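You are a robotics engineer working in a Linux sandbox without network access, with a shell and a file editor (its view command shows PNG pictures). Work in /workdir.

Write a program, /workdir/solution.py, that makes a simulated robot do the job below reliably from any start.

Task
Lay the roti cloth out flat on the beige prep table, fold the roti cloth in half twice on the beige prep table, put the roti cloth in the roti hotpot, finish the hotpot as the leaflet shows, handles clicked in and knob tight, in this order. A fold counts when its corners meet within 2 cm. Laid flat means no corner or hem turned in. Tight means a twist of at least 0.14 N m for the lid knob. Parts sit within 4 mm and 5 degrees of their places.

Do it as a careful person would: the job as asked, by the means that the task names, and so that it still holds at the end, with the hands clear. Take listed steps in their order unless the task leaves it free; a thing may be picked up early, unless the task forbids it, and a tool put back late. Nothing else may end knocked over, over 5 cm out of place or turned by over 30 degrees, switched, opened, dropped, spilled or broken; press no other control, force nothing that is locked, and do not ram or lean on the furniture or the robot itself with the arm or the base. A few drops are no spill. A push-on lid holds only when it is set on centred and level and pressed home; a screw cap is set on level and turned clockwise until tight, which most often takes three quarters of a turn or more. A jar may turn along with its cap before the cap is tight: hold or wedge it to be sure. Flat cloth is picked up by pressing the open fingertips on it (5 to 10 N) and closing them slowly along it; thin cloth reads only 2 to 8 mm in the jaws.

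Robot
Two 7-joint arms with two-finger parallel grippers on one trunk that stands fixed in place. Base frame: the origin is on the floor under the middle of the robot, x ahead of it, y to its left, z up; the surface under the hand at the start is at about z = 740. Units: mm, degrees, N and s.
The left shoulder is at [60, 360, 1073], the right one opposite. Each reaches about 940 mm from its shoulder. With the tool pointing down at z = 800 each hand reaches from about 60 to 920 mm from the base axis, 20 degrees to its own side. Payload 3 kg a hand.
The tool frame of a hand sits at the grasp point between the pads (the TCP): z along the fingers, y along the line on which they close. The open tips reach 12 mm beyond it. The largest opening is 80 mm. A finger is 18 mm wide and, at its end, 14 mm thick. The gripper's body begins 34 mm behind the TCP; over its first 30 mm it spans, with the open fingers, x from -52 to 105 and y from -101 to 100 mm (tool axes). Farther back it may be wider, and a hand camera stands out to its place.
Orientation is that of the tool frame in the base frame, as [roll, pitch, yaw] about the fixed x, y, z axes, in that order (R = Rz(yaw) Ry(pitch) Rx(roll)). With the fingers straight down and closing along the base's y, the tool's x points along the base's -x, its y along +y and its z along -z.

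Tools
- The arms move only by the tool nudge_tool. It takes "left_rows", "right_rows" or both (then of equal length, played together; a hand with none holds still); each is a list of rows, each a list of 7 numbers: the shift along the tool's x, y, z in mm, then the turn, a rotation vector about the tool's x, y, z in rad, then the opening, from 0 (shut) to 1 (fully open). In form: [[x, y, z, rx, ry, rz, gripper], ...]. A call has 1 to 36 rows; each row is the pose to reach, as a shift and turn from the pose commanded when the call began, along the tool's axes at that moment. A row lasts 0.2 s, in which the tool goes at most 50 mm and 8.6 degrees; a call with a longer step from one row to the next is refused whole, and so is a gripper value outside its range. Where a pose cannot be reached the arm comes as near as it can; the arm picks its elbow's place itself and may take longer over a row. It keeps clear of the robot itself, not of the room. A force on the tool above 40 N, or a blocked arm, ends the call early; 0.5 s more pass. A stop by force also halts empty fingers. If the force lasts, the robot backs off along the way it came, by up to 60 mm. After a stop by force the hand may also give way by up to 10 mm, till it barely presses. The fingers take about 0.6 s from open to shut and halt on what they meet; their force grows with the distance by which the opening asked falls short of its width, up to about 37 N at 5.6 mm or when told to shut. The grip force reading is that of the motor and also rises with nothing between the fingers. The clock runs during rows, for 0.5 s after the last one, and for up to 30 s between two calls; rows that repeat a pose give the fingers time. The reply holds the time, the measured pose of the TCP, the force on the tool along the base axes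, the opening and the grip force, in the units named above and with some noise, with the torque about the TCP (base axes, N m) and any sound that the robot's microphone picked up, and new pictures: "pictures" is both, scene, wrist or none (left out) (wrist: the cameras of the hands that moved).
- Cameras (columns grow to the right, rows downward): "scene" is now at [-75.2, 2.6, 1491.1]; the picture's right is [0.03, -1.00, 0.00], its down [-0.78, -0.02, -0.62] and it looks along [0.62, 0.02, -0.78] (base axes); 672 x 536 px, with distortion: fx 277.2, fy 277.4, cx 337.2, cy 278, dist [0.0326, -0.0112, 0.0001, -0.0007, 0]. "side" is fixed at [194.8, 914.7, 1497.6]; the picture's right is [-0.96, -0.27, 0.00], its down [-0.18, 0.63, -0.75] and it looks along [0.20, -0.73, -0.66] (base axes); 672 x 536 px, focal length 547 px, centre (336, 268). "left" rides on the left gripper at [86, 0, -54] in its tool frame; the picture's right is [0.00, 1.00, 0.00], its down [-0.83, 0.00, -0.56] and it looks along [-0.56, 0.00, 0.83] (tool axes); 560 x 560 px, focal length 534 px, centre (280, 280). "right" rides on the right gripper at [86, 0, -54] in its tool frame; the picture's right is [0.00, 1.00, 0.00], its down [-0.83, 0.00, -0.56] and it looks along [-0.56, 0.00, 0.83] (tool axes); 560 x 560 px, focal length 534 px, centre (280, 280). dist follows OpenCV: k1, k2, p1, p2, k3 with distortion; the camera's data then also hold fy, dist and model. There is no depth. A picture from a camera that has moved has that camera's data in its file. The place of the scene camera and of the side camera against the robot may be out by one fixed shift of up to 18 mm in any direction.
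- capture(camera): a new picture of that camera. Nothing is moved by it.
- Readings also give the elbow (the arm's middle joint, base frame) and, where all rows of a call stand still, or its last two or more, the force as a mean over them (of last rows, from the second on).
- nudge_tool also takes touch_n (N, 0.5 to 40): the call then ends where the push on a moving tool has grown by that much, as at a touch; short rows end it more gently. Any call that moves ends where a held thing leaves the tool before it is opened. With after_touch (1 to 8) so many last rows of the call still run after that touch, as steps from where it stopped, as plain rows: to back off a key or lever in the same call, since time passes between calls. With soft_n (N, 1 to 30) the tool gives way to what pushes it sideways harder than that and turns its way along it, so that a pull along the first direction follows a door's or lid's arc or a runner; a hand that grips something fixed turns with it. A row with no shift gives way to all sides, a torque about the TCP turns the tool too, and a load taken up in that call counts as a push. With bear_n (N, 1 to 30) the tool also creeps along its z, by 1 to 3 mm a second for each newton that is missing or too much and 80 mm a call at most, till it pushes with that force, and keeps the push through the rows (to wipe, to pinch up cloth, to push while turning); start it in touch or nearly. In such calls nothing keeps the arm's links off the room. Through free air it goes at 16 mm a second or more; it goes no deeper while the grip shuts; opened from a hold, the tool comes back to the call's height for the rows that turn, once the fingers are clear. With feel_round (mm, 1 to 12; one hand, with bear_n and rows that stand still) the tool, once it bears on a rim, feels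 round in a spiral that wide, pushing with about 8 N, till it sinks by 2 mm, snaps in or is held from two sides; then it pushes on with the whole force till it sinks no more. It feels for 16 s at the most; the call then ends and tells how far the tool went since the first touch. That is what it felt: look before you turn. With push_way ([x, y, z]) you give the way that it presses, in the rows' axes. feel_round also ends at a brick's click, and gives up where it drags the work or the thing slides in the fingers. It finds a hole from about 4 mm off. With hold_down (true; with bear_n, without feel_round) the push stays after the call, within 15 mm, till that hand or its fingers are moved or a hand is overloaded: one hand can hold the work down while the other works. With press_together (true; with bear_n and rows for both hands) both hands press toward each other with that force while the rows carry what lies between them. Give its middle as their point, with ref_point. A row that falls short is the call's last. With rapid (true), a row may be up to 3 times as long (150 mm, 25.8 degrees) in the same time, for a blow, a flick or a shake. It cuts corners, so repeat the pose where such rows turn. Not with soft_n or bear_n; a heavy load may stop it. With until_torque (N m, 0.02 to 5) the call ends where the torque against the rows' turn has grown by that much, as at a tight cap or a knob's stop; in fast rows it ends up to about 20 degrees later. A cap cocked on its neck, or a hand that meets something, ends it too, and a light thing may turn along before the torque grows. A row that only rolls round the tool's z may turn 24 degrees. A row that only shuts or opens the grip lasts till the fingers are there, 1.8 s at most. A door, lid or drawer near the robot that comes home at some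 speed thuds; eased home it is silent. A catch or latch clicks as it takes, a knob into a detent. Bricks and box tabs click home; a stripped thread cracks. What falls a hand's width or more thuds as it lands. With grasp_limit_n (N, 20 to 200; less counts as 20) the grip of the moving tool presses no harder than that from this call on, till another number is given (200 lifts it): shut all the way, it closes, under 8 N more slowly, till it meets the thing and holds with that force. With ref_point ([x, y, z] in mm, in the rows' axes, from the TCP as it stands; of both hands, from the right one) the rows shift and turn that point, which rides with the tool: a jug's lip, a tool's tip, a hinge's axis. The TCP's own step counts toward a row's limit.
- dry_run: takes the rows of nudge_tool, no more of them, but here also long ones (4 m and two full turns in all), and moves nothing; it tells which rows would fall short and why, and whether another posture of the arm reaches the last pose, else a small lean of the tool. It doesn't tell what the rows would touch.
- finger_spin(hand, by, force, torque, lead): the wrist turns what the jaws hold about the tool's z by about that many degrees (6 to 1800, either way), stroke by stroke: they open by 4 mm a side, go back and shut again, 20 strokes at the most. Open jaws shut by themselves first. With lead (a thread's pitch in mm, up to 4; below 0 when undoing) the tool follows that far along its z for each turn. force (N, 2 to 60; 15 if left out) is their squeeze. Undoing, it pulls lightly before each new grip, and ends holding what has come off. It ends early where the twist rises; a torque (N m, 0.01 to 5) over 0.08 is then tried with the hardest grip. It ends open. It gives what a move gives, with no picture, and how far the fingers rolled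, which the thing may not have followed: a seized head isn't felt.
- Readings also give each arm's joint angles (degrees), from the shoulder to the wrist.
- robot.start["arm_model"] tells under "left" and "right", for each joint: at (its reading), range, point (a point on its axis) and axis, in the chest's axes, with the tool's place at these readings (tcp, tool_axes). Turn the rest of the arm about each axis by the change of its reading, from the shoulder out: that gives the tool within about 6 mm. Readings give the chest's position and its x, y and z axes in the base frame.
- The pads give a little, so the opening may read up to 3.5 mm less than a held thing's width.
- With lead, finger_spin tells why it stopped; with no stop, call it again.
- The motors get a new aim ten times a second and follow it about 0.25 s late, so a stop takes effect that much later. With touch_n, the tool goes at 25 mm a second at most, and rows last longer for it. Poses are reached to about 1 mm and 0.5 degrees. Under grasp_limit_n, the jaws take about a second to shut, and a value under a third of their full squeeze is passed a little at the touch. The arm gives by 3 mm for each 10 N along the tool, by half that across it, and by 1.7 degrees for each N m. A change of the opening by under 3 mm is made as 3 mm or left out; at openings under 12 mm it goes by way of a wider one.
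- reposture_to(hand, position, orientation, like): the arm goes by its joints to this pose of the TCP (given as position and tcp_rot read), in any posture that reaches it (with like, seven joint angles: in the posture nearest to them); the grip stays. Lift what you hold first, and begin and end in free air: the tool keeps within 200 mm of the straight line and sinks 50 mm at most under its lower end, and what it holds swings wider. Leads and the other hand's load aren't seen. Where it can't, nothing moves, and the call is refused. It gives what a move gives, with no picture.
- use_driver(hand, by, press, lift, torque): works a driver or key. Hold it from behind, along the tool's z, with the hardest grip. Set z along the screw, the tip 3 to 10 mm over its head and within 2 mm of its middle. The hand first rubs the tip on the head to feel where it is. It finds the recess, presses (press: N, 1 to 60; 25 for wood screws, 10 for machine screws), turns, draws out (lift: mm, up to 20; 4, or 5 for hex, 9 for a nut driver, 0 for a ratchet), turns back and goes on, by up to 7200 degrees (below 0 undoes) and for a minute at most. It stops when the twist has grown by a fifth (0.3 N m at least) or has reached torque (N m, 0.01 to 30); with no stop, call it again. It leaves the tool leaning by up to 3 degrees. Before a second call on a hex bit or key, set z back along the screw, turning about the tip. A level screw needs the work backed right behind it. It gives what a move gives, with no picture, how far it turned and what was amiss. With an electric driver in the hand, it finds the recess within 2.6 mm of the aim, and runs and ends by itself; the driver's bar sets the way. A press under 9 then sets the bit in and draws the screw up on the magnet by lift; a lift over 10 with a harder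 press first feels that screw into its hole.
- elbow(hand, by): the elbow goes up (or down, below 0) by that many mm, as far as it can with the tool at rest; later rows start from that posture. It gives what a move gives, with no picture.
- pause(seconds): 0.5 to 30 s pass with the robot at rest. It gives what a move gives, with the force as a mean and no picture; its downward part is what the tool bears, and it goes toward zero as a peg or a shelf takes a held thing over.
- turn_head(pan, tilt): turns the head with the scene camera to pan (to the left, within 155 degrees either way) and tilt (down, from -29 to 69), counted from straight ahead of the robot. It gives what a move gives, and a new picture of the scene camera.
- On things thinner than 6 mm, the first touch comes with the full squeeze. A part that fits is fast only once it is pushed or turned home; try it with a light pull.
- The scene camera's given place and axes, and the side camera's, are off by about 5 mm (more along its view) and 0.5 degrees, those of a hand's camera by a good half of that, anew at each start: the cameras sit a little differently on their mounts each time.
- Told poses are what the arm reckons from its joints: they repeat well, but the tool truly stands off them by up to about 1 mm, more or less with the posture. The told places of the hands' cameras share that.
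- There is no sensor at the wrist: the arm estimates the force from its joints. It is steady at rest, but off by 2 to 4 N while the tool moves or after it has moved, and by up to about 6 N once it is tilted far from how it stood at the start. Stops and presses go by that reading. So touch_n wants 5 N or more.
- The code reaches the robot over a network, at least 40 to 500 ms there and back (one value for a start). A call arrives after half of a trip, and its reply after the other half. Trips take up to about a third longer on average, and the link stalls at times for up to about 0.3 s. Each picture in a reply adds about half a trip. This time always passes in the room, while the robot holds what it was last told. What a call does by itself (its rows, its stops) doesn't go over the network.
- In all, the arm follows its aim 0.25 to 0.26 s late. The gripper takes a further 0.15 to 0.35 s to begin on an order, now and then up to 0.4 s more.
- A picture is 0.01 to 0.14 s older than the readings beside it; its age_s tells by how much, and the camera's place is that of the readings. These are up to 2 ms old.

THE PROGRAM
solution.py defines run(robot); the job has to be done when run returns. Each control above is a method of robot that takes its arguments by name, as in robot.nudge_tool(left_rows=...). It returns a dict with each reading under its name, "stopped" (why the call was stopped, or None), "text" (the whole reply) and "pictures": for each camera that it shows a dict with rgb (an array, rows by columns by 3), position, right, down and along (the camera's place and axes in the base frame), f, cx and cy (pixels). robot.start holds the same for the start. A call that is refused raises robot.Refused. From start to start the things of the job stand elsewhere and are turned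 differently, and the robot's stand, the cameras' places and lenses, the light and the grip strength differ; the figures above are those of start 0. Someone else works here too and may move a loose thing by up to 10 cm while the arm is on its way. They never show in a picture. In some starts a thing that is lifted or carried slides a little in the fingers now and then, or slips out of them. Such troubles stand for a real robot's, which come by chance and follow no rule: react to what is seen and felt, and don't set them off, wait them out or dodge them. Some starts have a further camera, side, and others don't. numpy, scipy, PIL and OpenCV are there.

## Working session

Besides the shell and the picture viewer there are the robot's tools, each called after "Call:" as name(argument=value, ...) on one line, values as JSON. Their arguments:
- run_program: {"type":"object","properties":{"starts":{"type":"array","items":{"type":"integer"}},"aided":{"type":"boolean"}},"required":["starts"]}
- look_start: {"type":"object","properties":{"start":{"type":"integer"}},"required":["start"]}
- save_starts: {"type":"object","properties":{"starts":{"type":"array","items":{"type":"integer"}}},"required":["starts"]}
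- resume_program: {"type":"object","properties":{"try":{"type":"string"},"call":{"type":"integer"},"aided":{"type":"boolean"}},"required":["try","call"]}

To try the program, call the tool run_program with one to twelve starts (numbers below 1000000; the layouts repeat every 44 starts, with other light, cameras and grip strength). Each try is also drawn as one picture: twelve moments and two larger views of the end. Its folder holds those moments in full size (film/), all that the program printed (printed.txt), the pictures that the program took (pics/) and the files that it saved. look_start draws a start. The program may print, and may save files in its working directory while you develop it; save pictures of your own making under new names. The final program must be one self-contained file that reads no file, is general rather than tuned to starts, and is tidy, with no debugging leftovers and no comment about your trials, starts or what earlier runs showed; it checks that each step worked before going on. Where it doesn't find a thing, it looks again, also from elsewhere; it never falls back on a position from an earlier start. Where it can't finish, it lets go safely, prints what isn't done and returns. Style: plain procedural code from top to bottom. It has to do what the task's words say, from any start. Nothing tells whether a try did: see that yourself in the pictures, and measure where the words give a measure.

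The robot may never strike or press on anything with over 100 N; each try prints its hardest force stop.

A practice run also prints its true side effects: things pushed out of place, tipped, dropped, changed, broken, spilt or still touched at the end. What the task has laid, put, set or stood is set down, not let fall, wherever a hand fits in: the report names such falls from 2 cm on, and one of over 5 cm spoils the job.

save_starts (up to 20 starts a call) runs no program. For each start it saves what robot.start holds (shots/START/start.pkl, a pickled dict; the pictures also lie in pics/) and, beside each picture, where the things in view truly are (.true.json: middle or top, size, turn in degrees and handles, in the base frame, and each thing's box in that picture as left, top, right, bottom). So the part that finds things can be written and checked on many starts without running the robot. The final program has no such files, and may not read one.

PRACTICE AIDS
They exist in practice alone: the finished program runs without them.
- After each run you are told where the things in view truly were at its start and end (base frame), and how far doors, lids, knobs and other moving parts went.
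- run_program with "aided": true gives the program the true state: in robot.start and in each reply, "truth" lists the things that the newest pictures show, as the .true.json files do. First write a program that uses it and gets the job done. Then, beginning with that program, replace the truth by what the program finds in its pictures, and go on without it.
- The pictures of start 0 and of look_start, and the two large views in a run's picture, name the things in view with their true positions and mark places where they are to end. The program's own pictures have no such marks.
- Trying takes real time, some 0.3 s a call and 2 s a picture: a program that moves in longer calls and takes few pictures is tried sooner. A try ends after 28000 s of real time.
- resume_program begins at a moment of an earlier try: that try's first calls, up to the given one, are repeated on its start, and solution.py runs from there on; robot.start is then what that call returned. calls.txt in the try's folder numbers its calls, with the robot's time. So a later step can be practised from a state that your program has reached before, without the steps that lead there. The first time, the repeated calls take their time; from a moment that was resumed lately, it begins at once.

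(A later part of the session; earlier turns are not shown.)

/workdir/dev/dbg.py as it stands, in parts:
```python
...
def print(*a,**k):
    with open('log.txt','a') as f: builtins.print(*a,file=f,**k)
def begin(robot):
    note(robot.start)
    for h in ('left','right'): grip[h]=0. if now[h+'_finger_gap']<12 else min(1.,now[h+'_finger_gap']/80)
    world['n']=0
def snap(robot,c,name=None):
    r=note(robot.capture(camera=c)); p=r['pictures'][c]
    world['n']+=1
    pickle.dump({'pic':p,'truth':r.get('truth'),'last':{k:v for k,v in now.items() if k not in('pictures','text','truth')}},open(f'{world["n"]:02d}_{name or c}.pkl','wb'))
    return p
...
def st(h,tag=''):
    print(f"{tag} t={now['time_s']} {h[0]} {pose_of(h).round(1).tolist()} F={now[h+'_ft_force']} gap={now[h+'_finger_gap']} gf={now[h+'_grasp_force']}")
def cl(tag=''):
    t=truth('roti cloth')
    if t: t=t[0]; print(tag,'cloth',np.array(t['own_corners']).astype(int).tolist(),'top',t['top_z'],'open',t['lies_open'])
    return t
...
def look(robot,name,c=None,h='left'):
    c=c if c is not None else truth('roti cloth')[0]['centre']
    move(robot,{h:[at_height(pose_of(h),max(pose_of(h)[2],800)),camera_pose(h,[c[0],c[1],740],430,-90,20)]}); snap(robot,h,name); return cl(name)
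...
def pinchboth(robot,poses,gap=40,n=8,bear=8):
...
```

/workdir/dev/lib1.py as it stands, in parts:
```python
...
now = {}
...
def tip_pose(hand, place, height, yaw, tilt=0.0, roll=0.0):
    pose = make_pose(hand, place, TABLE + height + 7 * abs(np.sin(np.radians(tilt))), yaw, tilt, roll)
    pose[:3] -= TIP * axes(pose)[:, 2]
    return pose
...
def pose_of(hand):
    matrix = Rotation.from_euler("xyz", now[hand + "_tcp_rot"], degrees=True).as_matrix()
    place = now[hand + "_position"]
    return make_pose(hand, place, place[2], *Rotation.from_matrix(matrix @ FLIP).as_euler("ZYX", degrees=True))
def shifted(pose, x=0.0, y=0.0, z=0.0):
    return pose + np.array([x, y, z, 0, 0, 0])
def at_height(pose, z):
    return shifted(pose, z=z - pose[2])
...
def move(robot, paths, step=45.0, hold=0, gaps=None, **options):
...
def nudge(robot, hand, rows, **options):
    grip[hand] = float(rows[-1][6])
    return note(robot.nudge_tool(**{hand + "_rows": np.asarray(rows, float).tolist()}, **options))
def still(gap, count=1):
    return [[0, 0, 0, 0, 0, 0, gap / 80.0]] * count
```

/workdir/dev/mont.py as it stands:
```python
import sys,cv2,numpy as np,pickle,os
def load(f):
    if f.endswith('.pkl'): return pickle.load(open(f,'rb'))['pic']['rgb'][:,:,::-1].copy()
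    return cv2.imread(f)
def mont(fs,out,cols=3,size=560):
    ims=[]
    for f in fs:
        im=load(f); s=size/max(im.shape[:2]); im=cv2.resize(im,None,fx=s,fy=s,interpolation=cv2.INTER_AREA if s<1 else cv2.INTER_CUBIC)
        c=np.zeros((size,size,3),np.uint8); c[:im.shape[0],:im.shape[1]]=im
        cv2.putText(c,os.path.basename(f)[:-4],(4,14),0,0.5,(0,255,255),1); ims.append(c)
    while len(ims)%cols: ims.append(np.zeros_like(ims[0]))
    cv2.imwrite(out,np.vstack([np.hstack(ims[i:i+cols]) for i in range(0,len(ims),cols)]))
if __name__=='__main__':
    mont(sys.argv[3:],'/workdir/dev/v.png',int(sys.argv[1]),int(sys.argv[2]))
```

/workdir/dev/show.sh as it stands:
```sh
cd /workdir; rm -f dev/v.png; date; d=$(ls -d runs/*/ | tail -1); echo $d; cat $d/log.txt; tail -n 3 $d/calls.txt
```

```bash
cd /workdir; . dev/show.sh
```

```text
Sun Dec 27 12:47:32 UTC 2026
runs/033_start7/
 t=115.1 r [544.8, -15.7, 857.0, -0.1, -0.1, -0.2] F=[1.1, -1.8, 1.1] gap=35.0 gf=37.4
[0.36, 0.18, 0.09] [29.9, 25.7, 5.5, 117.7, -4.3, 36.8, 38.4]
roll -220 3.0s T=[-0.03, 0.05, 0.03] j7=-161.1 t=119.7 r [545.1, -16.2, 856.5, 220.1, 0.0, 0.2] F=[-1.0, 0.2, 1.5] gap=49.8 gf=0.1
   >> right joints allow a turn about the tool's z of: [340.0, -60.0]
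roll 320 4.6s T=[0.0, 0.3, 0.13] j7=28.3 t=126.1 r [546.4, -15.8, 856.1, 10.7, -0.4, -0.1] F=[0.4, -1.8, 1.6] gap=34.2 gf=37.7
   >> right joints allow a turn about the tool's z of: [130.0, -270.0] | stopped in row 10 (right hand): the torque grew by the amount asked; the commanded pose is now the measured one
[('roti hotpot', [546.0, -16.0, 775.0], -10.0), ('hotpot lid', [546.0, -15.0, 821.0], 49.0), ('lid knob', [546.0, -15.0, 847.0], 60.0)]
roll -320 4.3s T=[0.2, 0.06, -0.06] j7=-208.8 t=131.7 r [546.9, -16.0, 856.0, -73.3, -0.1, 0.5] F=[0.0, -1.1, 0.4] gap=50.4 gf=0.1
   >> right hand out of reach, approached as far as the arm can: row 13 (row 13: joint 7 at its end (1 is at the shoulder); short by 0.0 mm and 21.0 degrees) | right joints allow a turn about the tool's z of: [360.0, 0.0]
roll 320 7.1s T=[0.14, 0.11, -0.02] j7=95.5 t=140.6 r [549.1, -16.5, 855.1, -33.2, -0.5, 0.3] F=[1.7, -3.7, 13.2] gap=34.2 gf=37.9
   >> right joints allow a turn about the tool's z of: [90.0, -320.0]
[('roti hotpot', [547.0, -16.0, 775.0], -10.0), ('hotpot lid', [548.0, -15.0, 821.0], 49.0), ('lid knob', [548.0, -15.0, 846.0], 100.0)]
roll -320 4.1s T=[0.25, 0.23, 0.07] j7=-208.8 t=146.5 r [546.6, -15.8, 849.0, -73.3, -0.1, 0.1] F=[0.9, -2.1, 0.8] gap=50.1 gf=0.1
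   >> right joints allow a turn about the tool's z of: [360.0, 0.0]
roll 320 5.6s T=[0.03, 0.08, 0.06] j7=96.0 t=153.8 r [548.2, -15.3, 848.0, -33.3, -0.4, 0.0] F=[-1.9, -4.2, 13.7] gap=34.7 gf=38.0
   >> right joints allow a turn about the tool's z of: [90.0, -320.0]
[('roti hotpot', [547.0, -16.0, 775.0], -10.0), ('hotpot lid', [548.0, -15.0, 821.0], 49.0), ('lid knob', [548.0, -15.0, 845.0], 140.0)]
roll -320 4.1s T=[0.25, 0.16, 0.04] j7=-208.6 t=159.7 r [547.2, -15.8, 842.0, -73.4, -0.1, 0.3] F=[0.1, -1.7, -0.5] gap=49.8 gf=0.1
   >> right joints allow a turn about the tool's z of: [360.0, 0.0]
roll 15 1.8s T=[0.07, 0.47, 0.13] j7=-193.9 t=163.3 r [547.0, -15.7, 841.9, -88.3, 0.0, 0.4] F=[-2.1, -3.8, 16.3] gap=35.0 gf=38.5
   >> right joints allow a turn about the tool's z of: [360.0, -10.0]
[('roti hotpot', [547.0, -16.0, 775.0], -10.0), ('hotpot lid', [548.0, -15.0, 821.0], 48.0), ('lid knob', [548.0, -15.0, 845.0], 125.0)]
roll 15 2.1s T=[0.22, 0.45, -0.01] j7=-179.0 t=165.4 r [546.9, -15.4, 841.8, 256.6, 0.3, 0.3] F=[-2.0, -2.5, 15.3] gap=35.0 gf=38.0
   >> right joints allow a turn about the tool's z of: [360.0, -30.0]
[('roti hotpot', [547.0, -16.0, 775.0], -10.0), ('hotpot lid', [548.0, -15.0, 821.0], 48.0), ('lid knob', [548.0, -15.0, 845.0], 110.0)]
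roll 15 2.1s T=[0.32, 0.42, -0.03] j7=-164.4 t=167.5 r [546.6, -15.2, 841.6, 242.0, 0.4, 0.4] F=[-1.7, -3.1, 15.2] gap=35.0 gf=37.9
   >> right joints allow a turn about the tool's z of: [360.0, -40.0]
[('roti hotpot', [547.0, -16.0, 775.0], -10.0), ('hotpot lid', [548.0, -15.0, 821.0], 48.0), ('lid knob', [548.0, -15.0, 845.0], 96.0)]
roll 15 2.0s T=[0.15, 0.12, -0.12] j7=-149.5 t=169.5 r [546.5, -15.0, 841.5, 226.8, 0.5, 0.2] F=[-4.3, -3.5, 15.5] gap=35.0 gf=38.2
   >> right joints allow a turn about the tool's z of: [350.0, -60.0]
[('roti hotpot', [547.0, -16.0, 775.0], -10.0), ('hotpot lid', [548.0, -15.0, 821.0], 48.0), ('lid knob', [548.0, -15.0, 845.0], 81.0)]
roll 15 2.1s T=[0.05, 0.22, 0.0] j7=-134.7 t=171.6 r [546.6, -14.7, 841.4, 211.9, 0.7, 0.2] F=[-3.9, -3.4, 15.2] gap=35.0 gf=38.0
   >> right joints allow a turn about the tool's z of: [330.0, -70.0]
[('roti hotpot', [547.0, -16.0, 775.0], -10.0), ('hotpot lid', [548.0, -15.0, 821.0], 48.0), ('lid knob', [548.0, -15.0, 845.0], 66.0)]
roll 15 2.1s T=[0.12, 0.01, -0.03] j7=-120.0 t=173.7 r [546.5, -14.6, 841.7, 196.8, 0.6, 0.1] F=[-3.2, 0.5, 14.8] gap=35.0 gf=37.6
   >> right joints allow a turn about the tool's z of: [320.0, -90.0]
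[('roti hotpot', [547.0, -16.0, 775.0], -10.0), ('hotpot lid', [548.0, -15.0, 821.0], 48.0), ('lid knob', [548.0, -15.0, 845.0], 51.0)]
roll 15 2.1s T=[0.03, -0.01, 0.0] j7=-105.3 t=175.8 r [546.5, -14.3, 841.6, 181.8, 0.5, -0.0] F=[-3.0, -0.6, 14.6] gap=35.0 gf=37.7
   >> right joints allow a turn about the tool's z of: [300.0, -100.0]
[('roti hotpot', [547.0, -16.0, 775.0], -10.0), ('hotpot lid', [548.0, -15.0, 821.0], 48.0), ('lid knob', [548.0, -15.0, 845.0], 36.0)]
roll 15 2.1s T=[0.11, 0.09, -0.1] j7=-90.9 t=177.9 r [546.6, -14.1, 841.5, 167.1, 0.6, -0.0] F=[-1.7, -0.3, 15.7] gap=35.0 gf=37.8
   >> right joints allow a turn about the tool's z of: [290.0, -120.0]
[('roti hotpot', [547.0, -16.0, 775.0], -10.0), ('hotpot lid', [548.0, -15.0, 821.0], 48.0), ('lid knob', [548.0, -15.0, 845.0], 21.0)]
roll 15 2.1s T=[0.13, 0.24, -0.12] j7=-76.1 t=180.0 r [546.6, -13.5, 841.4, 151.9, 0.7, -0.1] F=[-4.2, -1.5, 16.7] gap=35.0 gf=37.9
   >> right joints allow a turn about the tool's z of: [270.0, -130.0]
[('roti hotpot', [547.0, -16.0, 775.0], -10.0), ('hotpot lid', [549.0, -15.0, 821.0], 48.0), ('lid knob', [549.0, -15.0, 845.0], 6.0)]
roll 15 2.1s T=[0.25, 0.14, 0.05] j7=-61.8 t=182.1 r [546.9, -13.5, 841.3, 136.9, 0.4, -0.3] F=[-3.7, -2.7, 16.3] gap=34.7 gf=37.5
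   >> right joints allow a turn about the tool's z of: [260.0, -150.0]
[('roti hotpot', [547.0, -16.0, 775.0], -10.0), ('hotpot lid', [549.0, -15.0, 821.0], 48.0), ('lid knob', [549.0, -15.0, 845.0], -9.0)]
roll 15 2.1s T=[0.24, 0.24, 0.1] j7=-47.4 t=184.2 r [547.1, -13.7, 841.1, 121.9, 0.4, -0.4] F=[-2.1, -1.8, 15.9] gap=34.7 gf=37.7
   >> right joints allow a turn about the tool's z of: [240.0, -160.0]
[('roti hotpot', [547.0, -16.0, 775.0], -10.0), ('hotpot lid', [549.0, -15.0, 821.0], 48.0), ('lid knob', [549.0, -15.0, 845.0], -23.0)]
roll 15 2.0s T=[-0.04, 0.07, 0.02] j7=-32.8 t=186.2 r [547.2, -13.9, 841.0, 106.7, 0.0, -0.5] F=[-0.1, 0.3, 15.4] gap=34.7 gf=37.6
   >> right joints allow a turn about the tool's z of: [230.0, -180.0]
[('roti hotpot', [547.0, -16.0, 775.0], -10.0), ('hotpot lid', [548.0, -15.0, 821.0], 48.0), ('lid knob', [548.0, -15.0, 845.0], -39.0)]
roll 15 2.1s T=[0.2, 0.21, -0.05] j7=-18.8 t=188.3 r [547.5, -13.9, 841.0, 91.8, -0.2, -0.4] F=[-0.8, 0.9, 15.3] gap=34.7 gf=37.7
   >> right joints allow a turn about the tool's z of: [210.0, -190.0]
[('roti hotpot', [547.0, -16.0, 775.0], -10.0), ('hotpot lid', [548.0, -15.0, 821.0], 48.0), ('lid knob', [548.0, -15.0, 845.0], -53.0)]
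roll 15 2.1s T=[0.19, 0.14, 0.03] j7=-4.8 t=190.4 r [548.2, -13.8, 841.0, 76.9, -0.4, -0.3] F=[-0.5, -0.7, 16.9] gap=34.7 gf=37.2
   >> right joints allow a turn about the tool's z of: [200.0, -210.0]
[('roti hotpot', [547.0, -16.0, 775.0], -10.0), ('hotpot lid', [548.0, -15.0, 821.0], 48.0), ('lid knob', [548.0, -15.0, 845.0], -68.0)]
right off by 8.0 [547.4, -15.0, 942.1, 76.8, 0.0, -0.5] [548.2, -13.8, 950.0, 76.9, -0.4, -0.3] []
90 190.4 s nudge_tool
91 190.5 s capture
92 192.1 s nudge_tool
```

```bash
cd /workdir; cat > dev/a3.py <<'E'
def tx(): print('   >>',' | '.join(l for l in now['text'].split('\n') if not l.startswith(('left_','right_','time_s','chest','head','right joints'))))
def roll(robot,h,by,step,gap,hold=2,**kw):
    n=int(np.ceil(abs(by)/step))
    rows=[[0,0,0,0,0,np.radians(by*(k+1)/n),gap/80] for k in range(n)]+[[0,0,0,0,0,np.radians(by),gap/80]]*hold
    t=now['time_s']; nudge(robot,h,rows,**kw); print(f'roll {by} {now["time_s"]-t:.1f}s T={now[h+"_torque"]} yaw={pose_of(h)[3]:.1f} F={now[h+"_ft_force"]}'); 
    if 'heard' in now['text'] or now['stopped']: tx()
def run(robot):
    begin(robot); h='right'; st(h); print(now['right_torque'],now['right_joint angles'])
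    def kn(): 
        snap(robot,h); print([(t['name'],t['centre'],t['yaw']) for t in now['truth'] if t['name'] in('lid knob','hotpot lid','roti hotpot') and 'centre' in t])
    for k in range(14):
        roll(robot,h,10,4,0,hold=8); kn()
    move(robot,{h:[at_height(pose_of(h),950)]},gaps={h:60})
E
cat dev/lib1.py dev/dbg.py dev/a3.py > solution.py
```

```text
(no output)
```

Call:
resume_program(try="runs/033_start7", call=91, aided=true)

```text
start 7: the program ran to its end; ended at 235 s after 29 calls; force stops 0; side effects: none; picture: runs/034_start7/film.png
truly, at the start (base frame, mm): roti cloth middle [613.0, 219.0, 751.0], its own corners [[511.0, 190.0, 741.0], [590.0, 274.0, 741.0], [706.0, 339.0, 741.0], [706.0, 157.0, 741.0]], 36% lying open; beige prep table top [745.0, -80.0, 740.0], turned -90.0 degrees; roti hotpot top [547.0, -14.0, 752.0], turned -6.0 degrees; roti hotpot middle [547.0, -14.0, 775.0], turned -6.0 degrees; hotpot lid middle [605.0, -573.0, 758.0], turned 43.0 degrees; lid knob middle [469.0, -280.0, 758.0], turned -89.0 degrees; hotpot handle middle [517.0, -279.0, 778.0], turned -89.0 degrees; hotpot handle middle [581.0, -278.0, 778.0], turned -89.0 degrees; handle tray middle [529.0, -279.0, 750.0], turned -89.0 degrees; hotpot leaflet middle [853.0, 91.0, 873.0], turned -98.0 degrees
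truly, at the end (base frame, mm): roti cloth middle [613.0, 219.0, 751.0], its own corners [[511.0, 190.0, 741.0], [590.0, 274.0, 741.0], [706.0, 339.0, 741.0], [706.0, 157.0, 741.0]], 36% lying open; beige prep table top [745.0, -80.0, 740.0], turned -90.0 degrees; roti hotpot middle [547.0, -15.0, 775.0], turned -11.0 degrees; hotpot lid middle [546.0, -14.0, 821.0], turned -58.0 degrees; lid knob middle [546.0, -14.0, 845.0], turned 164.0 degrees; hotpot handle middle [575.0, 131.0, 814.0], turned -11.0 degrees; hotpot handle middle [519.0, -161.0, 813.0], turned -11.0 degrees; handle tray middle [530.0, -279.0, 750.0], turned -89.0 degrees; hotpot leaflet middle [853.0, 91.0, 873.0], turned -98.0 degrees
```

```bash
cd /workdir; . dev/show.sh
```

```text
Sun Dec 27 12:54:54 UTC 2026
runs/034_start7/
 t=190.5 r [548.2, -13.7, 841.0, 76.9, -0.4, -0.3] F=[-0.8, -0.7, 17.1] gap=34.7 gf=37.1
[0.18, 0.11, 0.03] [-23.0, 54.4, 63.6, 112.4, -61.5, 55.9, -4.8]
roll 10 2.9s T=[-0.03, 0.08, 0.17] yaw=66.8 F=[-0.7, 1.1, 17.0]
[('roti hotpot', [547.0, -16.0, 775.0], -10.0), ('hotpot lid', [548.0, -15.0, 821.0], 48.0), ('lid knob', [548.0, -15.0, 845.0], -78.0)]
roll 10 3.1s T=[0.2, 0.15, 0.17] yaw=57.2 F=[-0.7, -1.7, 13.3]
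[('roti hotpot', [547.0, -16.0, 775.0], -10.0), ('hotpot lid', [548.0, -15.0, 821.0], 48.0), ('lid knob', [548.0, -15.0, 845.0], -87.0)]
roll 10 3.1s T=[0.05, -0.07, 0.41] yaw=47.4 F=[0.0, -0.8, 15.6]
[('roti hotpot', [547.0, -16.0, 775.0], -10.0), ('hotpot lid', [548.0, -15.0, 821.0], 42.0), ('lid knob', [548.0, -15.0, 845.0], -96.0)]
roll 10 3.1s T=[0.06, 0.0, 0.48] yaw=37.7 F=[0.0, 0.2, 13.8]
[('roti hotpot', [547.0, -16.0, 775.0], -10.0), ('hotpot lid', [548.0, -15.0, 821.0], 41.0), ('lid knob', [548.0, -15.0, 845.0], -97.0)]
roll 10 3.0s T=[0.15, 0.05, 0.27] yaw=27.5 F=[0.1, -1.3, 13.2]
[('roti hotpot', [547.0, -16.0, 775.0], -10.0), ('hotpot lid', [548.0, -15.0, 821.0], 31.0), ('lid knob', [548.0, -15.0, 845.0], -107.0)]
roll 10 3.1s T=[0.14, 0.08, 0.33] yaw=17.4 F=[0.1, -0.3, 13.3]
[('roti hotpot', [547.0, -16.0, 775.0], -10.0), ('hotpot lid', [548.0, -15.0, 821.0], 21.0), ('lid knob', [548.0, -15.0, 845.0], -117.0)]
roll 10 3.1s T=[0.12, 0.25, 0.45] yaw=7.6 F=[1.8, -0.3, 12.2]
[('roti hotpot', [547.0, -16.0, 775.0], -10.0), ('hotpot lid', [547.0, -14.0, 821.0], 11.0), ('lid knob', [547.0, -14.0, 845.0], -127.0)]
roll 10 3.1s T=[0.28, 0.39, 0.4] yaw=-2.5 F=[0.1, -1.4, 11.9]
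[('roti hotpot', [547.0, -16.0, 775.0], -10.0), ('hotpot lid', [547.0, -15.0, 821.0], 2.0), ('lid knob', [547.0, -15.0, 845.0], -137.0)]
roll 10 3.0s T=[0.04, 0.05, 0.3] yaw=-12.6 F=[-0.3, 1.7, 12.1]
[('roti hotpot', [547.0, -16.0, 775.0], -10.0), ('hotpot lid', [547.0, -14.0, 821.0], -8.0), ('lid knob', [547.0, -14.0, 845.0], -147.0)]
roll 10 3.1s T=[0.22, 0.15, 0.29] yaw=-22.4 F=[0.6, -1.3, 13.1]
[('roti hotpot', [547.0, -16.0, 775.0], -10.0), ('hotpot lid', [547.0, -14.0, 821.0], -18.0), ('lid knob', [547.0, -14.0, 845.0], -156.0)]
roll 10 3.1s T=[0.15, 0.05, 0.08] yaw=-32.6 F=[1.6, -0.7, 12.5]
[('roti hotpot', [547.0, -16.0, 775.0], -10.0), ('hotpot lid', [548.0, -14.0, 821.0], -28.0), ('lid knob', [548.0, -14.0, 845.0], -166.0)]
roll 10 3.1s T=[0.03, 0.21, 0.36] yaw=-42.4 F=[-0.1, -1.5, 13.5]
[('roti hotpot', [547.0, -16.0, 775.0], -10.0), ('hotpot lid', [548.0, -14.0, 821.0], -38.0), ('lid knob', [548.0, -14.0, 845.0], -176.0)]
roll 10 3.1s T=[0.04, 0.02, 0.51] yaw=-52.2 F=[-0.4, -2.3, 12.6]
[('roti hotpot', [547.0, -15.0, 775.0], -10.0), ('hotpot lid', [548.0, -14.0, 821.0], -47.0), ('lid knob', [548.0, -14.0, 845.0], 174.0)]
roll 10 3.1s T=[0.03, -0.04, 0.36] yaw=-62.3 F=[-0.3, 1.4, 12.0]
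[('roti hotpot', [547.0, -15.0, 775.0], -11.0), ('hotpot lid', [548.0, -13.0, 821.0], -57.0), ('lid knob', [548.0, -13.0, 845.0], 165.0)]
right off by 6.5 [547.9, -15.6, 943.8, -63.3, 0.0, 0.1] [548.7, -13.9, 950.0, -62.3, -0.2, 0.5] []
118 233.5 s nudge_tool
119 233.6 s capture
120 235.1 s nudge_tool
```

```bash
cd /workdir; cat > dev/e22.py <<'E'
def run(robot):
    begin(robot); h='left'
    c=cl(); K=np.array(c['own_corners'])[:,:2]
    ym=K[:,1].mean(); xm=469
    pinchboth(robot,{h:tip_pose(h,[xm,ym],4,0,0)},gap=44)
    snap(robot,h,'pinched'); cl()
    P=lambda y,hh: tip_pose(h,[xm,y],hh,0,0)
    move(robot,{h:[P(ym,60)]},step=15,hold=2); st(h); snap(robot,'side','up60'); cl()
    move(robot,{h:[P(ym,155)]},step=15,hold=2); st(h); snap(robot,'side','hang'); snap(robot,'scene','hang'); cl()
    move(robot,{h:[P(ym,120),P(ym+50,95),P(ym+130,25),P(ym+170,12)]},step=20); st(h); snap(robot,h,'down'); cl()
    move(robot,{h:[P(ym+170,9)]},gaps={h:50},hold=3)
    move(robot,{h:[shifted(pose_of(h),z=60)]})
    look(robot,'laid',[xm,ym+100])
E
cat dev/lib1.py dev/dbg.py dev/e22.py > solution.py
```

```text
(no output)
```

Call:
resume_program(try="runs/031_start7", call=111, aided=true)

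```text
start 7: the program ran to its end; ended at 306 s after 15 calls; force stops 0; side effects: none; picture: runs/035_start7/film.png
truly, at the start (base frame, mm): roti cloth middle [613.0, 219.0, 751.0], its own corners [[511.0, 190.0, 741.0], [590.0, 274.0, 741.0], [706.0, 339.0, 741.0], [706.0, 157.0, 741.0]], 36% lying open; beige prep table top [745.0, -80.0, 740.0], turned -90.0 degrees; roti hotpot top [547.0, -14.0, 752.0], turned -6.0 degrees; roti hotpot middle [547.0, -14.0, 775.0], turned -6.0 degrees; hotpot lid middle [605.0, -573.0, 758.0], turned 43.0 degrees; lid knob middle [469.0, -280.0, 758.0], turned -89.0 degrees; hotpot handle middle [517.0, -279.0, 778.0], turned -89.0 degrees; hotpot handle middle [581.0, -278.0, 778.0], turned -89.0 degrees; handle tray middle [529.0, -279.0, 750.0], turned -89.0 degrees; hotpot leaflet middle [853.0, 91.0, 873.0], turned -98.0 degrees
truly, at the end (base frame, mm): roti cloth middle [462.0, 434.0, 748.0], its own corners [[419.0, 314.0, 741.0], [537.0, 400.0, 747.0], [538.0, 400.0, 745.0], [424.0, 454.0, 740.0]], 34% lying open; beige prep table top [745.0, -80.0, 740.0], turned -90.0 degrees; roti hotpot top [547.0, -19.0, 752.0], turned -7.0 degrees; roti hotpot middle [547.0, -19.0, 775.0], turned -7.0 degrees; hotpot lid middle [605.0, -573.0, 758.0], turned 43.0 degrees; lid knob middle [469.0, -280.0, 758.0], turned -89.0 degrees; hotpot handle middle [517.0, -279.0, 778.0], turned -89.0 degrees; hotpot handle middle [581.0, -278.0, 778.0], turned -89.0 degrees; handle tray middle [529.0, -279.0, 750.0], turned -89.0 degrees
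```

```bash
cd /workdir; . dev/show.sh; python3 dev/mont.py 3 500 $d/*.pkl
```

```text
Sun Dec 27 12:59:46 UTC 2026
runs/035_start7/
 cloth [[507, 204, 741], [530, 217, 743], [537, 491, 741], [534, 475, 741]] top 771.0 open 0.5
pinched 3.7s t=289.8 l [468.7, 346.3, 753.7, -0.3, -0.1, 0.0] F=[-0.9, -0.6, 8.2] gap=1.7 gf=37.3
 cloth [[507, 206, 741], [533, 230, 743], [539, 470, 741], [534, 464, 741]] top 770.0 open 0.45
 t=292.0 l [468.8, 346.5, 810.8, 0.2, 0.0, 0.0] F=[0.8, -0.5, 0.8] gap=1.7 gf=38.2
 cloth [[507, 204, 741], [544, 257, 743], [560, 425, 741], [533, 464, 741]] top 813.0 open 0.43
 t=294.9 l [468.7, 347.5, 907.1, -0.1, 0.1, -0.3] F=[1.1, 0.1, 0.0] gap=1.7 gf=37.6
 cloth [[428, 252, 741], [532, 333, 775], [537, 353, 770], [432, 431, 741]] top 909.0 open 0.21
 t=299.1 l [469.9, 516.8, 764.5, -0.1, 0.2, -0.0] F=[0.7, -1.0, 1.6] gap=1.7 gf=38.1
 cloth [[419, 314, 741], [537, 400, 747], [538, 400, 745], [424, 454, 740]] top 776.0 open 0.33
laid cloth [[419, 314, 741], [537, 400, 747], [538, 400, 745], [424, 454, 740]] top 777.0 open 0.34
124 302.5 s nudge_tool
125 306.2 s nudge_tool
126 306.3 s capture
```

View /workdir/dev/v.png

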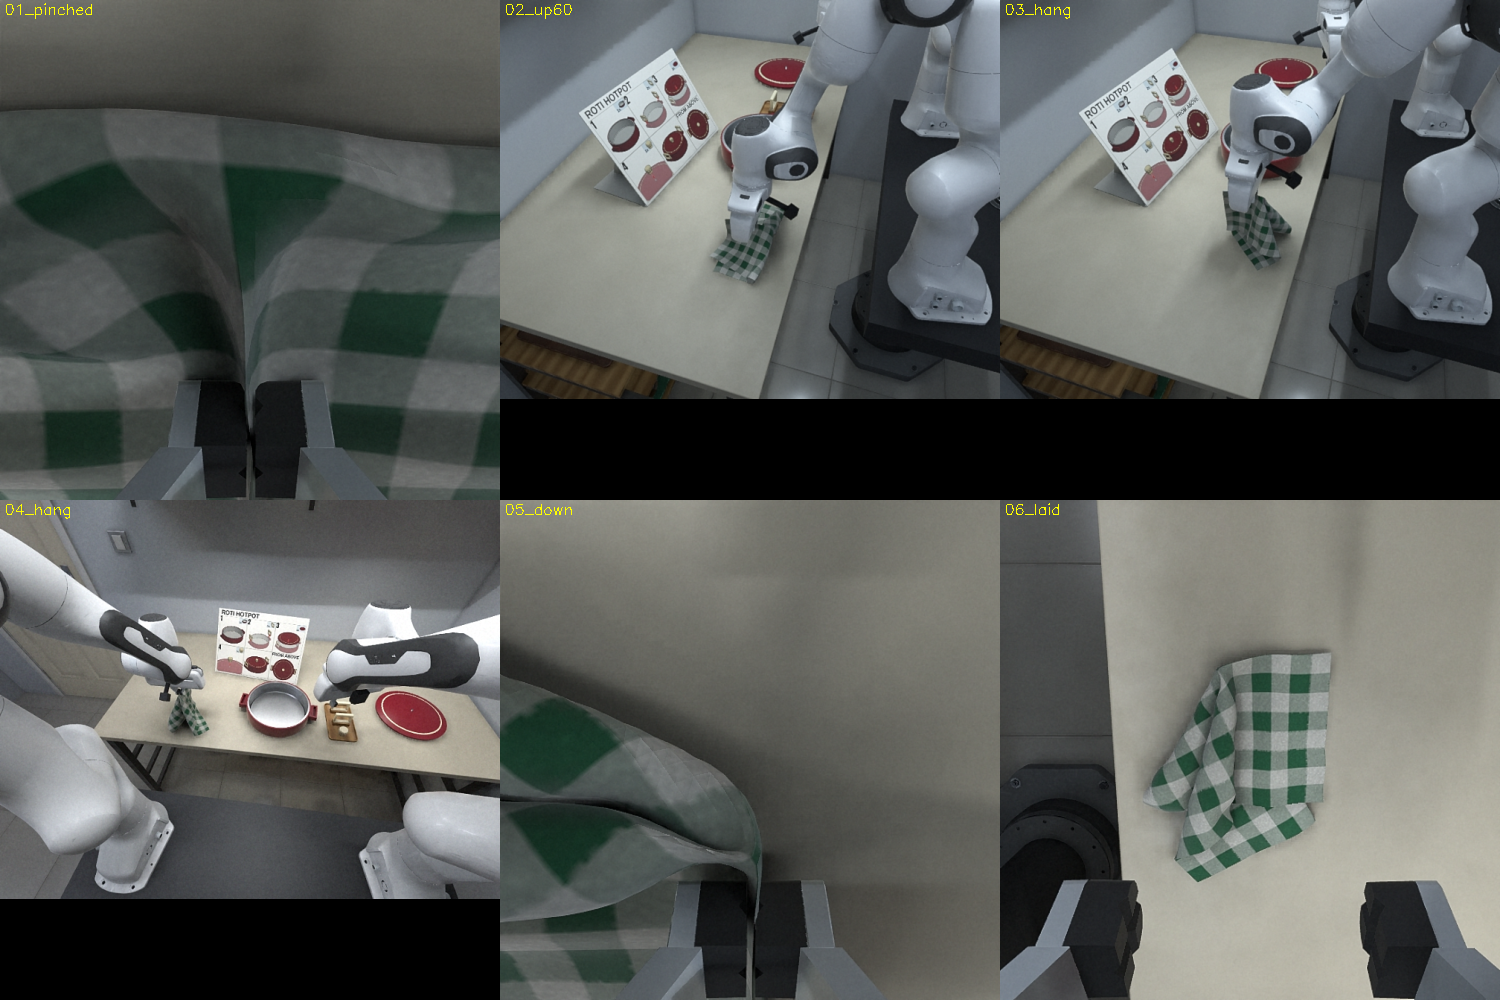

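```bash
cd /workdir; cat > dev/e23.py <<'E'
def trial(robot,xy,yaw,gap,bear,n,tilt=0):
    begin(robot); h='left'
    cl()
    pinchboth(robot,{h:tip_pose(h,xy,4,yaw,tilt)},gap=gap,n=n,bear=bear)
    snap(robot,h,'pinched'); cl()
    move(robot,{h:[shifted(pose_of(h),z=90)]},step=20,hold=2); st(h); snap(robot,h,'up'); snap(robot,'scene','up'); cl()
E
cat dev/lib1.py dev/dbg.py dev/e23.py > solution.py; echo "def run(robot): trial(robot,[469,348],0,80,10,18)" >> solution.py
```

```text
(no output)
```

Call:
resume_program(try="runs/031_start7", call=111, aided=true)

```text
start 7: the program ran to its end; ended at 299 s after 7 calls; force stops 0; side effects: roti cloth is still touched; picture: runs/036_start7/film.png
truly, at the start (base frame, mm): roti cloth middle [613.0, 219.0, 751.0], its own corners [[511.0, 190.0, 741.0], [590.0, 274.0, 741.0], [706.0, 339.0, 741.0], [706.0, 157.0, 741.0]], 36% lying open; beige prep table top [745.0, -80.0, 740.0], turned -90.0 degrees; roti hotpot top [547.0, -14.0, 752.0], turned -6.0 degrees; roti hotpot middle [547.0, -14.0, 775.0], turned -6.0 degrees; hotpot lid middle [605.0, -573.0, 758.0], turned 43.0 degrees; lid knob middle [469.0, -280.0, 758.0], turned -89.0 degrees; hotpot handle middle [517.0, -279.0, 778.0], turned -89.0 degrees; hotpot handle middle [581.0, -278.0, 778.0], turned -89.0 degrees; handle tray middle [529.0, -279.0, 750.0], turned -89.0 degrees; hotpot leaflet middle [853.0, 91.0, 873.0], turned -98.0 degrees
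truly, at the end (base frame, mm): roti cloth middle [470.0, 346.0, 788.0], its own corners [[518.0, 289.0, 741.0], [538.0, 310.0, 741.0], [544.0, 384.0, 741.0], [530.0, 397.0, 741.0]], 23% lying open; beige prep table top [745.0, -80.0, 740.0], turned -90.0 degrees; roti hotpot top [547.0, -19.0, 752.0], turned -7.0 degrees; roti hotpot middle [547.0, -19.0, 775.0], turned -7.0 degrees; hotpot lid middle [605.0, -573.0, 758.0], turned 43.0 degrees; lid knob middle [469.0, -280.0, 758.0], turned -89.0 degrees; hotpot handle middle [517.0, -279.0, 778.0], turned -89.0 degrees; hotpot handle middle [581.0, -278.0, 778.0], turned -89.0 degrees; handle tray middle [529.0, -279.0, 750.0], turned -89.0 degrees
```

```bash
cd /workdir; . dev/show.sh; cat dev/lib1.py dev/dbg.py dev/e23.py > solution.py; echo "def run(robot): trial(robot,[469,348],0,60,25,14)" >> solution.py
```

```text
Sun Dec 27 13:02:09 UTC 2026
runs/036_start7/
 cloth [[507, 204, 741], [530, 217, 743], [537, 491, 741], [534, 475, 741]] top 771.0 open 0.5
pinched 10.4s t=296.5 l [469.7, 348.3, 753.7, -0.0, -0.3, -0.1] F=[-0.6, -1.4, 12.2] gap=2.8 gf=9.5
 cloth [[510, 232, 741], [532, 247, 742], [532, 458, 741], [530, 455, 741]] top 774.0 open 0.38
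 t=299.0 l [469.2, 347.9, 840.9, -0.1, -0.2, -0.1] F=[0.0, 1.4, -0.3] gap=2.8 gf=9.1
 cloth [[518, 289, 741], [538, 310, 741], [544, 384, 741], [530, 397, 741]] top 861.0 open 0.23
116 299.0 s nudge_tool
117 299.1 s capture
118 299.4 s capture
```

Call:
resume_program(try="runs/031_start7", call=111, aided=true)

```text
start 7: the program ran to its end; ended at 299 s after 7 calls; force stops 0; side effects: roti cloth is still touched; picture: runs/037_start7/film.png
truly, at the start (base frame, mm): roti cloth middle [613.0, 219.0, 751.0], its own corners [[511.0, 190.0, 741.0], [590.0, 274.0, 741.0], [706.0, 339.0, 741.0], [706.0, 157.0, 741.0]], 36% lying open; beige prep table top [745.0, -80.0, 740.0], turned -90.0 degrees; roti hotpot top [547.0, -14.0, 752.0], turned -6.0 degrees; roti hotpot middle [547.0, -14.0, 775.0], turned -6.0 degrees; hotpot lid middle [605.0, -573.0, 758.0], turned 43.0 degrees; lid knob middle [469.0, -280.0, 758.0], turned -89.0 degrees; hotpot handle middle [517.0, -279.0, 778.0], turned -89.0 degrees; hotpot handle middle [581.0, -278.0, 778.0], turned -89.0 degrees; handle tray middle [529.0, -279.0, 750.0], turned -89.0 degrees; hotpot leaflet middle [853.0, 91.0, 873.0], turned -98.0 degrees
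truly, at the end (base frame, mm): roti cloth middle [480.0, 344.0, 765.0], its own corners [[512.0, 223.0, 741.0], [550.0, 296.0, 741.0], [569.0, 369.0, 741.0], [559.0, 435.0, 741.0]], 37% lying open; beige prep table top [745.0, -80.0, 740.0], turned -90.0 degrees; roti hotpot top [547.0, -19.0, 752.0], turned -7.0 degrees; roti hotpot middle [547.0, -19.0, 775.0], turned -7.0 degrees; hotpot lid middle [605.0, -573.0, 758.0], turned 43.0 degrees; lid knob middle [469.0, -280.0, 758.0], turned -89.0 degrees; hotpot handle middle [517.0, -279.0, 778.0], turned -89.0 degrees; hotpot handle middle [581.0, -278.0, 778.0], turned -89.0 degrees; handle tray middle [529.0, -279.0, 750.0], turned -89.0 degrees
```

```bash
cd /workdir; . dev/show.sh; cat dev/lib1.py dev/dbg.py dev/e23.py > solution.py; echo "def run(robot): trial(robot,[469,480],-90+90,70,10,14)" >> solution.py
```

```text
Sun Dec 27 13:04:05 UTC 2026
runs/037_start7/
 cloth [[507, 204, 741], [530, 217, 743], [537, 491, 741], [534, 475, 741]] top 771.0 open 0.5
pinched 9.7s t=295.8 l [470.3, 347.8, 753.8, 0.1, -0.2, -0.3] F=[0.9, -1.2, 24.5] gap=8.1 gf=17.2
 cloth [[513, 227, 741], [537, 242, 743], [563, 436, 745], [556, 435, 741]] top 780.0 open 0.39
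left off by 8.9 [469.1, 348.4, 835.0, 0.1, -0.1, -0.2] [470.3, 347.8, 843.8, 0.1, -0.2, -0.3] []
 t=298.2 l [469.1, 348.4, 835.0, 0.1, -0.1, -0.2] F=[0.7, 0.5, 0.0] gap=1.7 gf=38.0
 cloth [[512, 223, 741], [550, 296, 741], [569, 369, 741], [559, 435, 741]] top 839.0 open 0.37
116 298.2 s nudge_tool
117 298.4 s capture
118 298.6 s capture
```

Call:
resume_program(try="runs/031_start7", call=111, aided=true)

```text
start 7: the program ran to its end; ended at 298 s after 7 calls; force stops 0; side effects: roti cloth is still touched; picture: runs/038_start7/film.png
truly, at the start (base frame, mm): roti cloth middle [613.0, 219.0, 751.0], its own corners [[511.0, 190.0, 741.0], [590.0, 274.0, 741.0], [706.0, 339.0, 741.0], [706.0, 157.0, 741.0]], 36% lying open; beige prep table top [745.0, -80.0, 740.0], turned -90.0 degrees; roti hotpot top [547.0, -14.0, 752.0], turned -6.0 degrees; roti hotpot middle [547.0, -14.0, 775.0], turned -6.0 degrees; hotpot lid middle [605.0, -573.0, 758.0], turned 43.0 degrees; lid knob middle [469.0, -280.0, 758.0], turned -89.0 degrees; hotpot handle middle [517.0, -279.0, 778.0], turned -89.0 degrees; hotpot handle middle [581.0, -278.0, 778.0], turned -89.0 degrees; handle tray middle [529.0, -279.0, 750.0], turned -89.0 degrees; hotpot leaflet middle [853.0, 91.0, 873.0], turned -98.0 degrees
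truly, at the end (base frame, mm): roti cloth middle [471.0, 390.0, 761.0], its own corners [[505.0, 247.0, 741.0], [538.0, 273.0, 743.0], [533.0, 498.0, 831.0], [541.0, 517.0, 741.0]], 45% lying open; beige prep table top [745.0, -80.0, 740.0], turned -90.0 degrees; roti hotpot top [547.0, -19.0, 752.0], turned -7.0 degrees; roti hotpot middle [547.0, -19.0, 775.0], turned -7.0 degrees; hotpot lid middle [605.0, -573.0, 758.0], turned 43.0 degrees; lid knob middle [469.0, -280.0, 758.0], turned -89.0 degrees; hotpot handle middle [517.0, -279.0, 778.0], turned -89.0 degrees; hotpot handle middle [581.0, -278.0, 778.0], turned -89.0 degrees; handle tray middle [529.0, -279.0, 750.0], turned -89.0 degrees
```

```bash
cd /workdir; . dev/show.sh; python3 dev/mont.py 3 450 runs/03[678]_start7/*.pkl
```

```text
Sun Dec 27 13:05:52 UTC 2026
runs/038_start7/
 cloth [[507, 204, 741], [530, 217, 743], [537, 491, 741], [534, 475, 741]] top 771.0 open 0.5
pinched 8.9s t=294.9 l [469.1, 479.8, 753.7, -0.3, -0.2, -0.1] F=[-2.1, 1.1, 10.9] gap=2.0 gf=38.2
 cloth [[508, 233, 741], [533, 247, 743], [525, 507, 749], [532, 503, 741]] top 769.0 open 0.49
 t=297.4 l [468.5, 479.2, 840.9, -0.3, -0.1, -0.1] F=[-0.3, -0.4, 0.3] gap=2.0 gf=38.4
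 cloth [[505, 247, 741], [538, 273, 743], [533, 498, 831], [541, 517, 741]] top 845.0 open 0.45
116 297.4 s nudge_tool
117 297.5 s capture
118 297.8 s capture
```

View /workdir/dev/v.png

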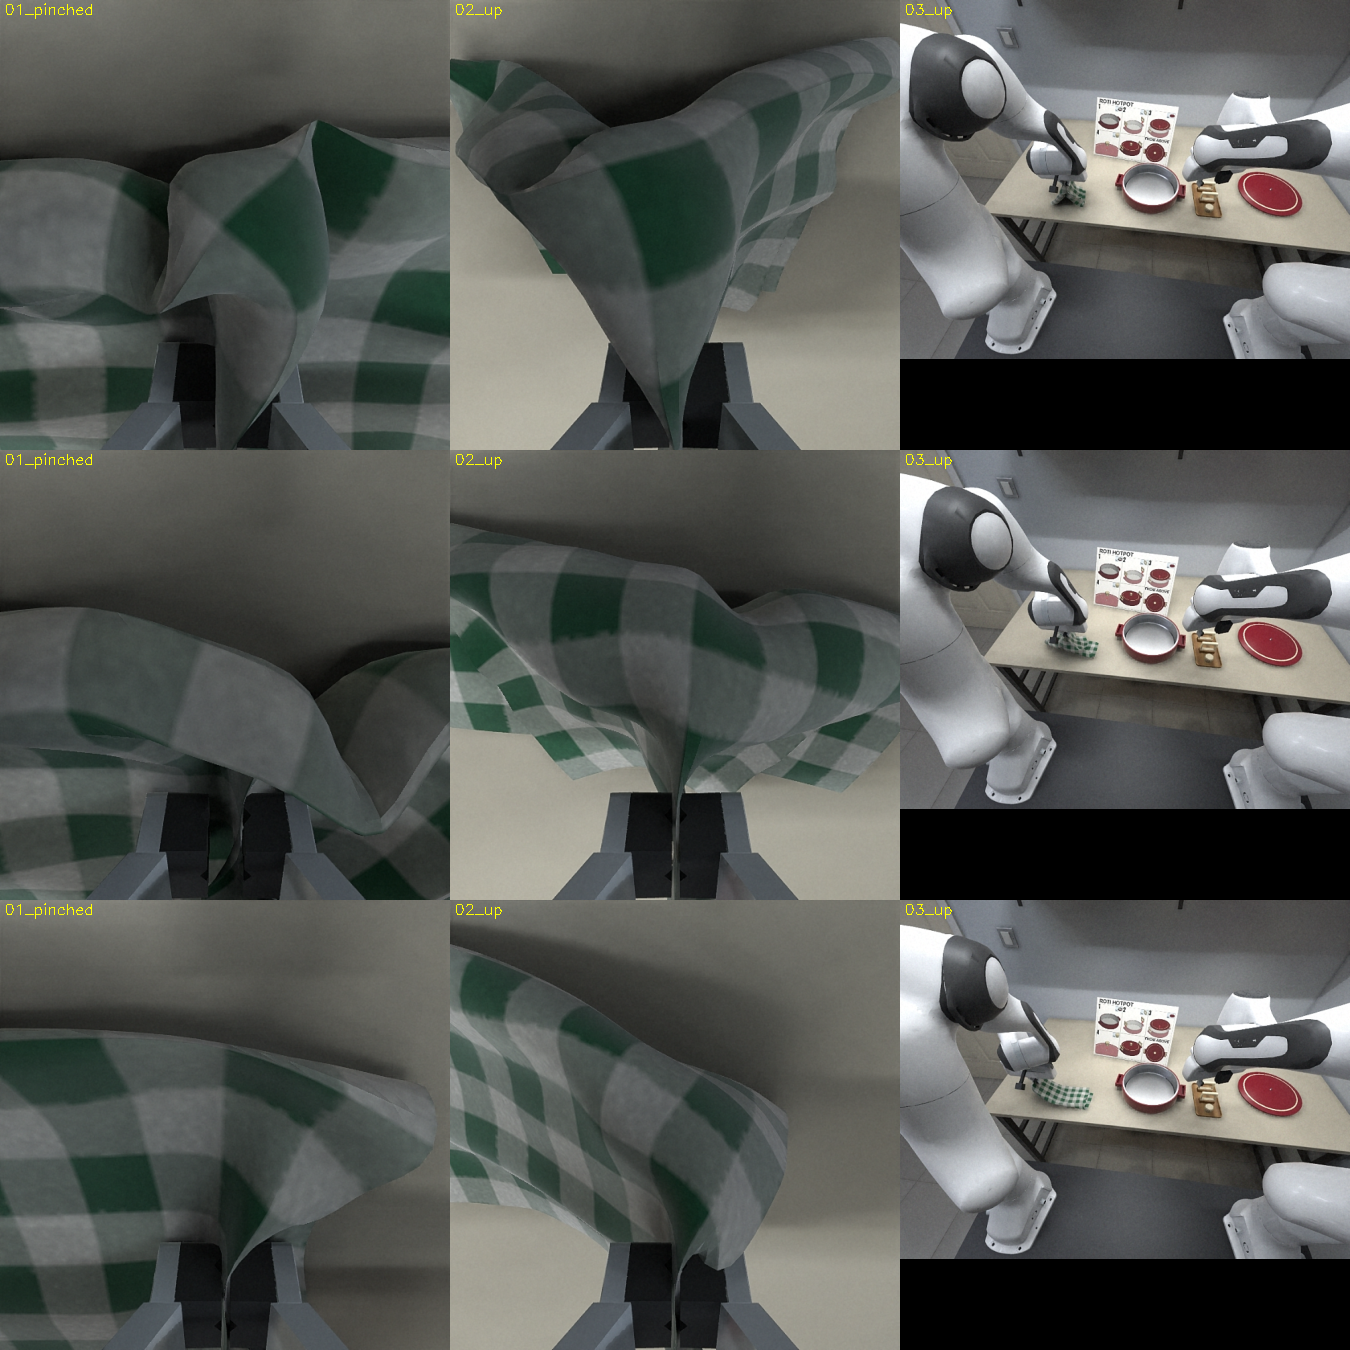

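```bash
cd /workdir; cat > dev/e24.py <<'E'
def trial(robot,xm,gap,bear,n,H=150,iron=False):
    begin(robot); h='left'; ym=347
    cl()
    if iron:
        for y in (230,290,350,410,470):
            p=tip_pose(h,[415,y],4,0,0)
            move(robot,{h:[at_height(p,800),shifted(p,z=6)]},gaps={h:15})
            nudge(robot,h,still(15,5),bear_n=12)
            move(robot,{h:[at_height(p,800)]})
        look(robot,'ironed',[xm,ym])
    pinchboth(robot,{h:tip_pose(h,[xm,ym],4,0,0)},gap=gap,n=n,bear=bear)
    snap(robot,h,'pinched'); cl()
    P=lambda y,hh: tip_pose(h,[xm,y],hh,0,0)
    move(robot,{h:[P(ym,H)]},step=20,hold=2); st(h); snap(robot,h,'hang'); cl()
    move(robot,{h:[P(ym,95),P(ym+40,70),P(ym+100,20),P(ym+140,10)]},step=20); st(h); snap(robot,h,'down'); cl()
    move(robot,{h:[P(ym+140,9)]},gaps={h:50},hold=3)
    move(robot,{h:[shifted(pose_of(h),z=60)]})
    look(robot,'laid',[xm,ym+100])
E
cat dev/lib1.py dev/dbg.py dev/e24.py > solution.py; echo "def run(robot): trial(robot,469,80,10,18)" >> solution.py
```

```text
(no output)
```

Call:
resume_program(try="runs/031_start7", call=111, aided=true)

```text
start 7: the program ran to its end; ended at 311 s after 12 calls; force stops 0; side effects: none; picture: runs/039_start7/film.png
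truly, at the start (base frame, mm): roti cloth middle [613.0, 219.0, 751.0], its own corners [[511.0, 190.0, 741.0], [590.0, 274.0, 741.0], [706.0, 339.0, 741.0], [706.0, 157.0, 741.0]], 36% lying open; beige prep table top [745.0, -80.0, 740.0], turned -90.0 degrees; roti hotpot top [547.0, -14.0, 752.0], turned -6.0 degrees; roti hotpot middle [547.0, -14.0, 775.0], turned -6.0 degrees; hotpot lid middle [605.0, -573.0, 758.0], turned 43.0 degrees; lid knob middle [469.0, -280.0, 758.0], turned -89.0 degrees; hotpot handle middle [517.0, -279.0, 778.0], turned -89.0 degrees; hotpot handle middle [581.0, -278.0, 778.0], turned -89.0 degrees; handle tray middle [529.0, -279.0, 750.0], turned -89.0 degrees; hotpot leaflet middle [853.0, 91.0, 873.0], turned -98.0 degrees
truly, at the end (base frame, mm): roti cloth middle [464.0, 441.0, 750.0], its own corners [[493.0, 365.0, 741.0], [527.0, 378.0, 741.0], [532.0, 396.0, 741.0], [501.0, 365.0, 741.0]], 25% lying open; beige prep table top [745.0, -80.0, 740.0], turned -90.0 degrees; roti hotpot top [547.0, -19.0, 752.0], turned -7.0 degrees; roti hotpot middle [547.0, -19.0, 775.0], turned -7.0 degrees; hotpot lid middle [605.0, -573.0, 758.0], turned 43.0 degrees; lid knob middle [469.0, -280.0, 758.0], turned -89.0 degrees; hotpot handle middle [517.0, -279.0, 778.0], turned -89.0 degrees; hotpot handle middle [581.0, -278.0, 778.0], turned -89.0 degrees; handle tray middle [529.0, -279.0, 750.0], turned -89.0 degrees
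```

```bash
cd /workdir; . dev/show.sh; cat dev/lib1.py dev/dbg.py dev/e24.py > solution.py; echo "def run(robot): trial(robot,485,80,7,10,iron=True)" >> solution.py
```

```text
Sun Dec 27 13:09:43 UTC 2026
runs/039_start7/
 cloth [[507, 204, 741], [530, 217, 743], [537, 491, 741], [534, 475, 741]] top 771.0 open 0.5
pinched 10.5s t=296.5 l [469.5, 347.3, 753.8, 0.1, -0.3, -0.1] F=[-0.2, -0.9, 8.8] gap=2.8 gf=7.3
 cloth [[508, 233, 741], [531, 249, 742], [536, 455, 741], [531, 453, 741]] top 775.0 open 0.38
 t=299.6 l [469.1, 346.5, 900.2, -0.5, 0.2, -0.1] F=[1.3, 0.5, 0.8] gap=2.8 gf=6.3
 cloth [[506, 343, 766], [530, 331, 786], [537, 363, 782], [515, 340, 766]] top 921.0 open 0.09
 t=303.3 l [468.5, 487.4, 762.8, 0.1, 0.1, 0.2] F=[0.9, -1.4, 4.0] gap=2.8 gf=7.0
 cloth [[494, 373, 741], [527, 385, 750], [532, 403, 750], [502, 372, 741]] top 785.0 open 0.22
laid cloth [[493, 365, 741], [527, 378, 741], [532, 396, 741], [501, 365, 741]] top 783.0 open 0.25
121 306.7 s nudge_tool
122 310.4 s nudge_tool
123 310.5 s capture
```

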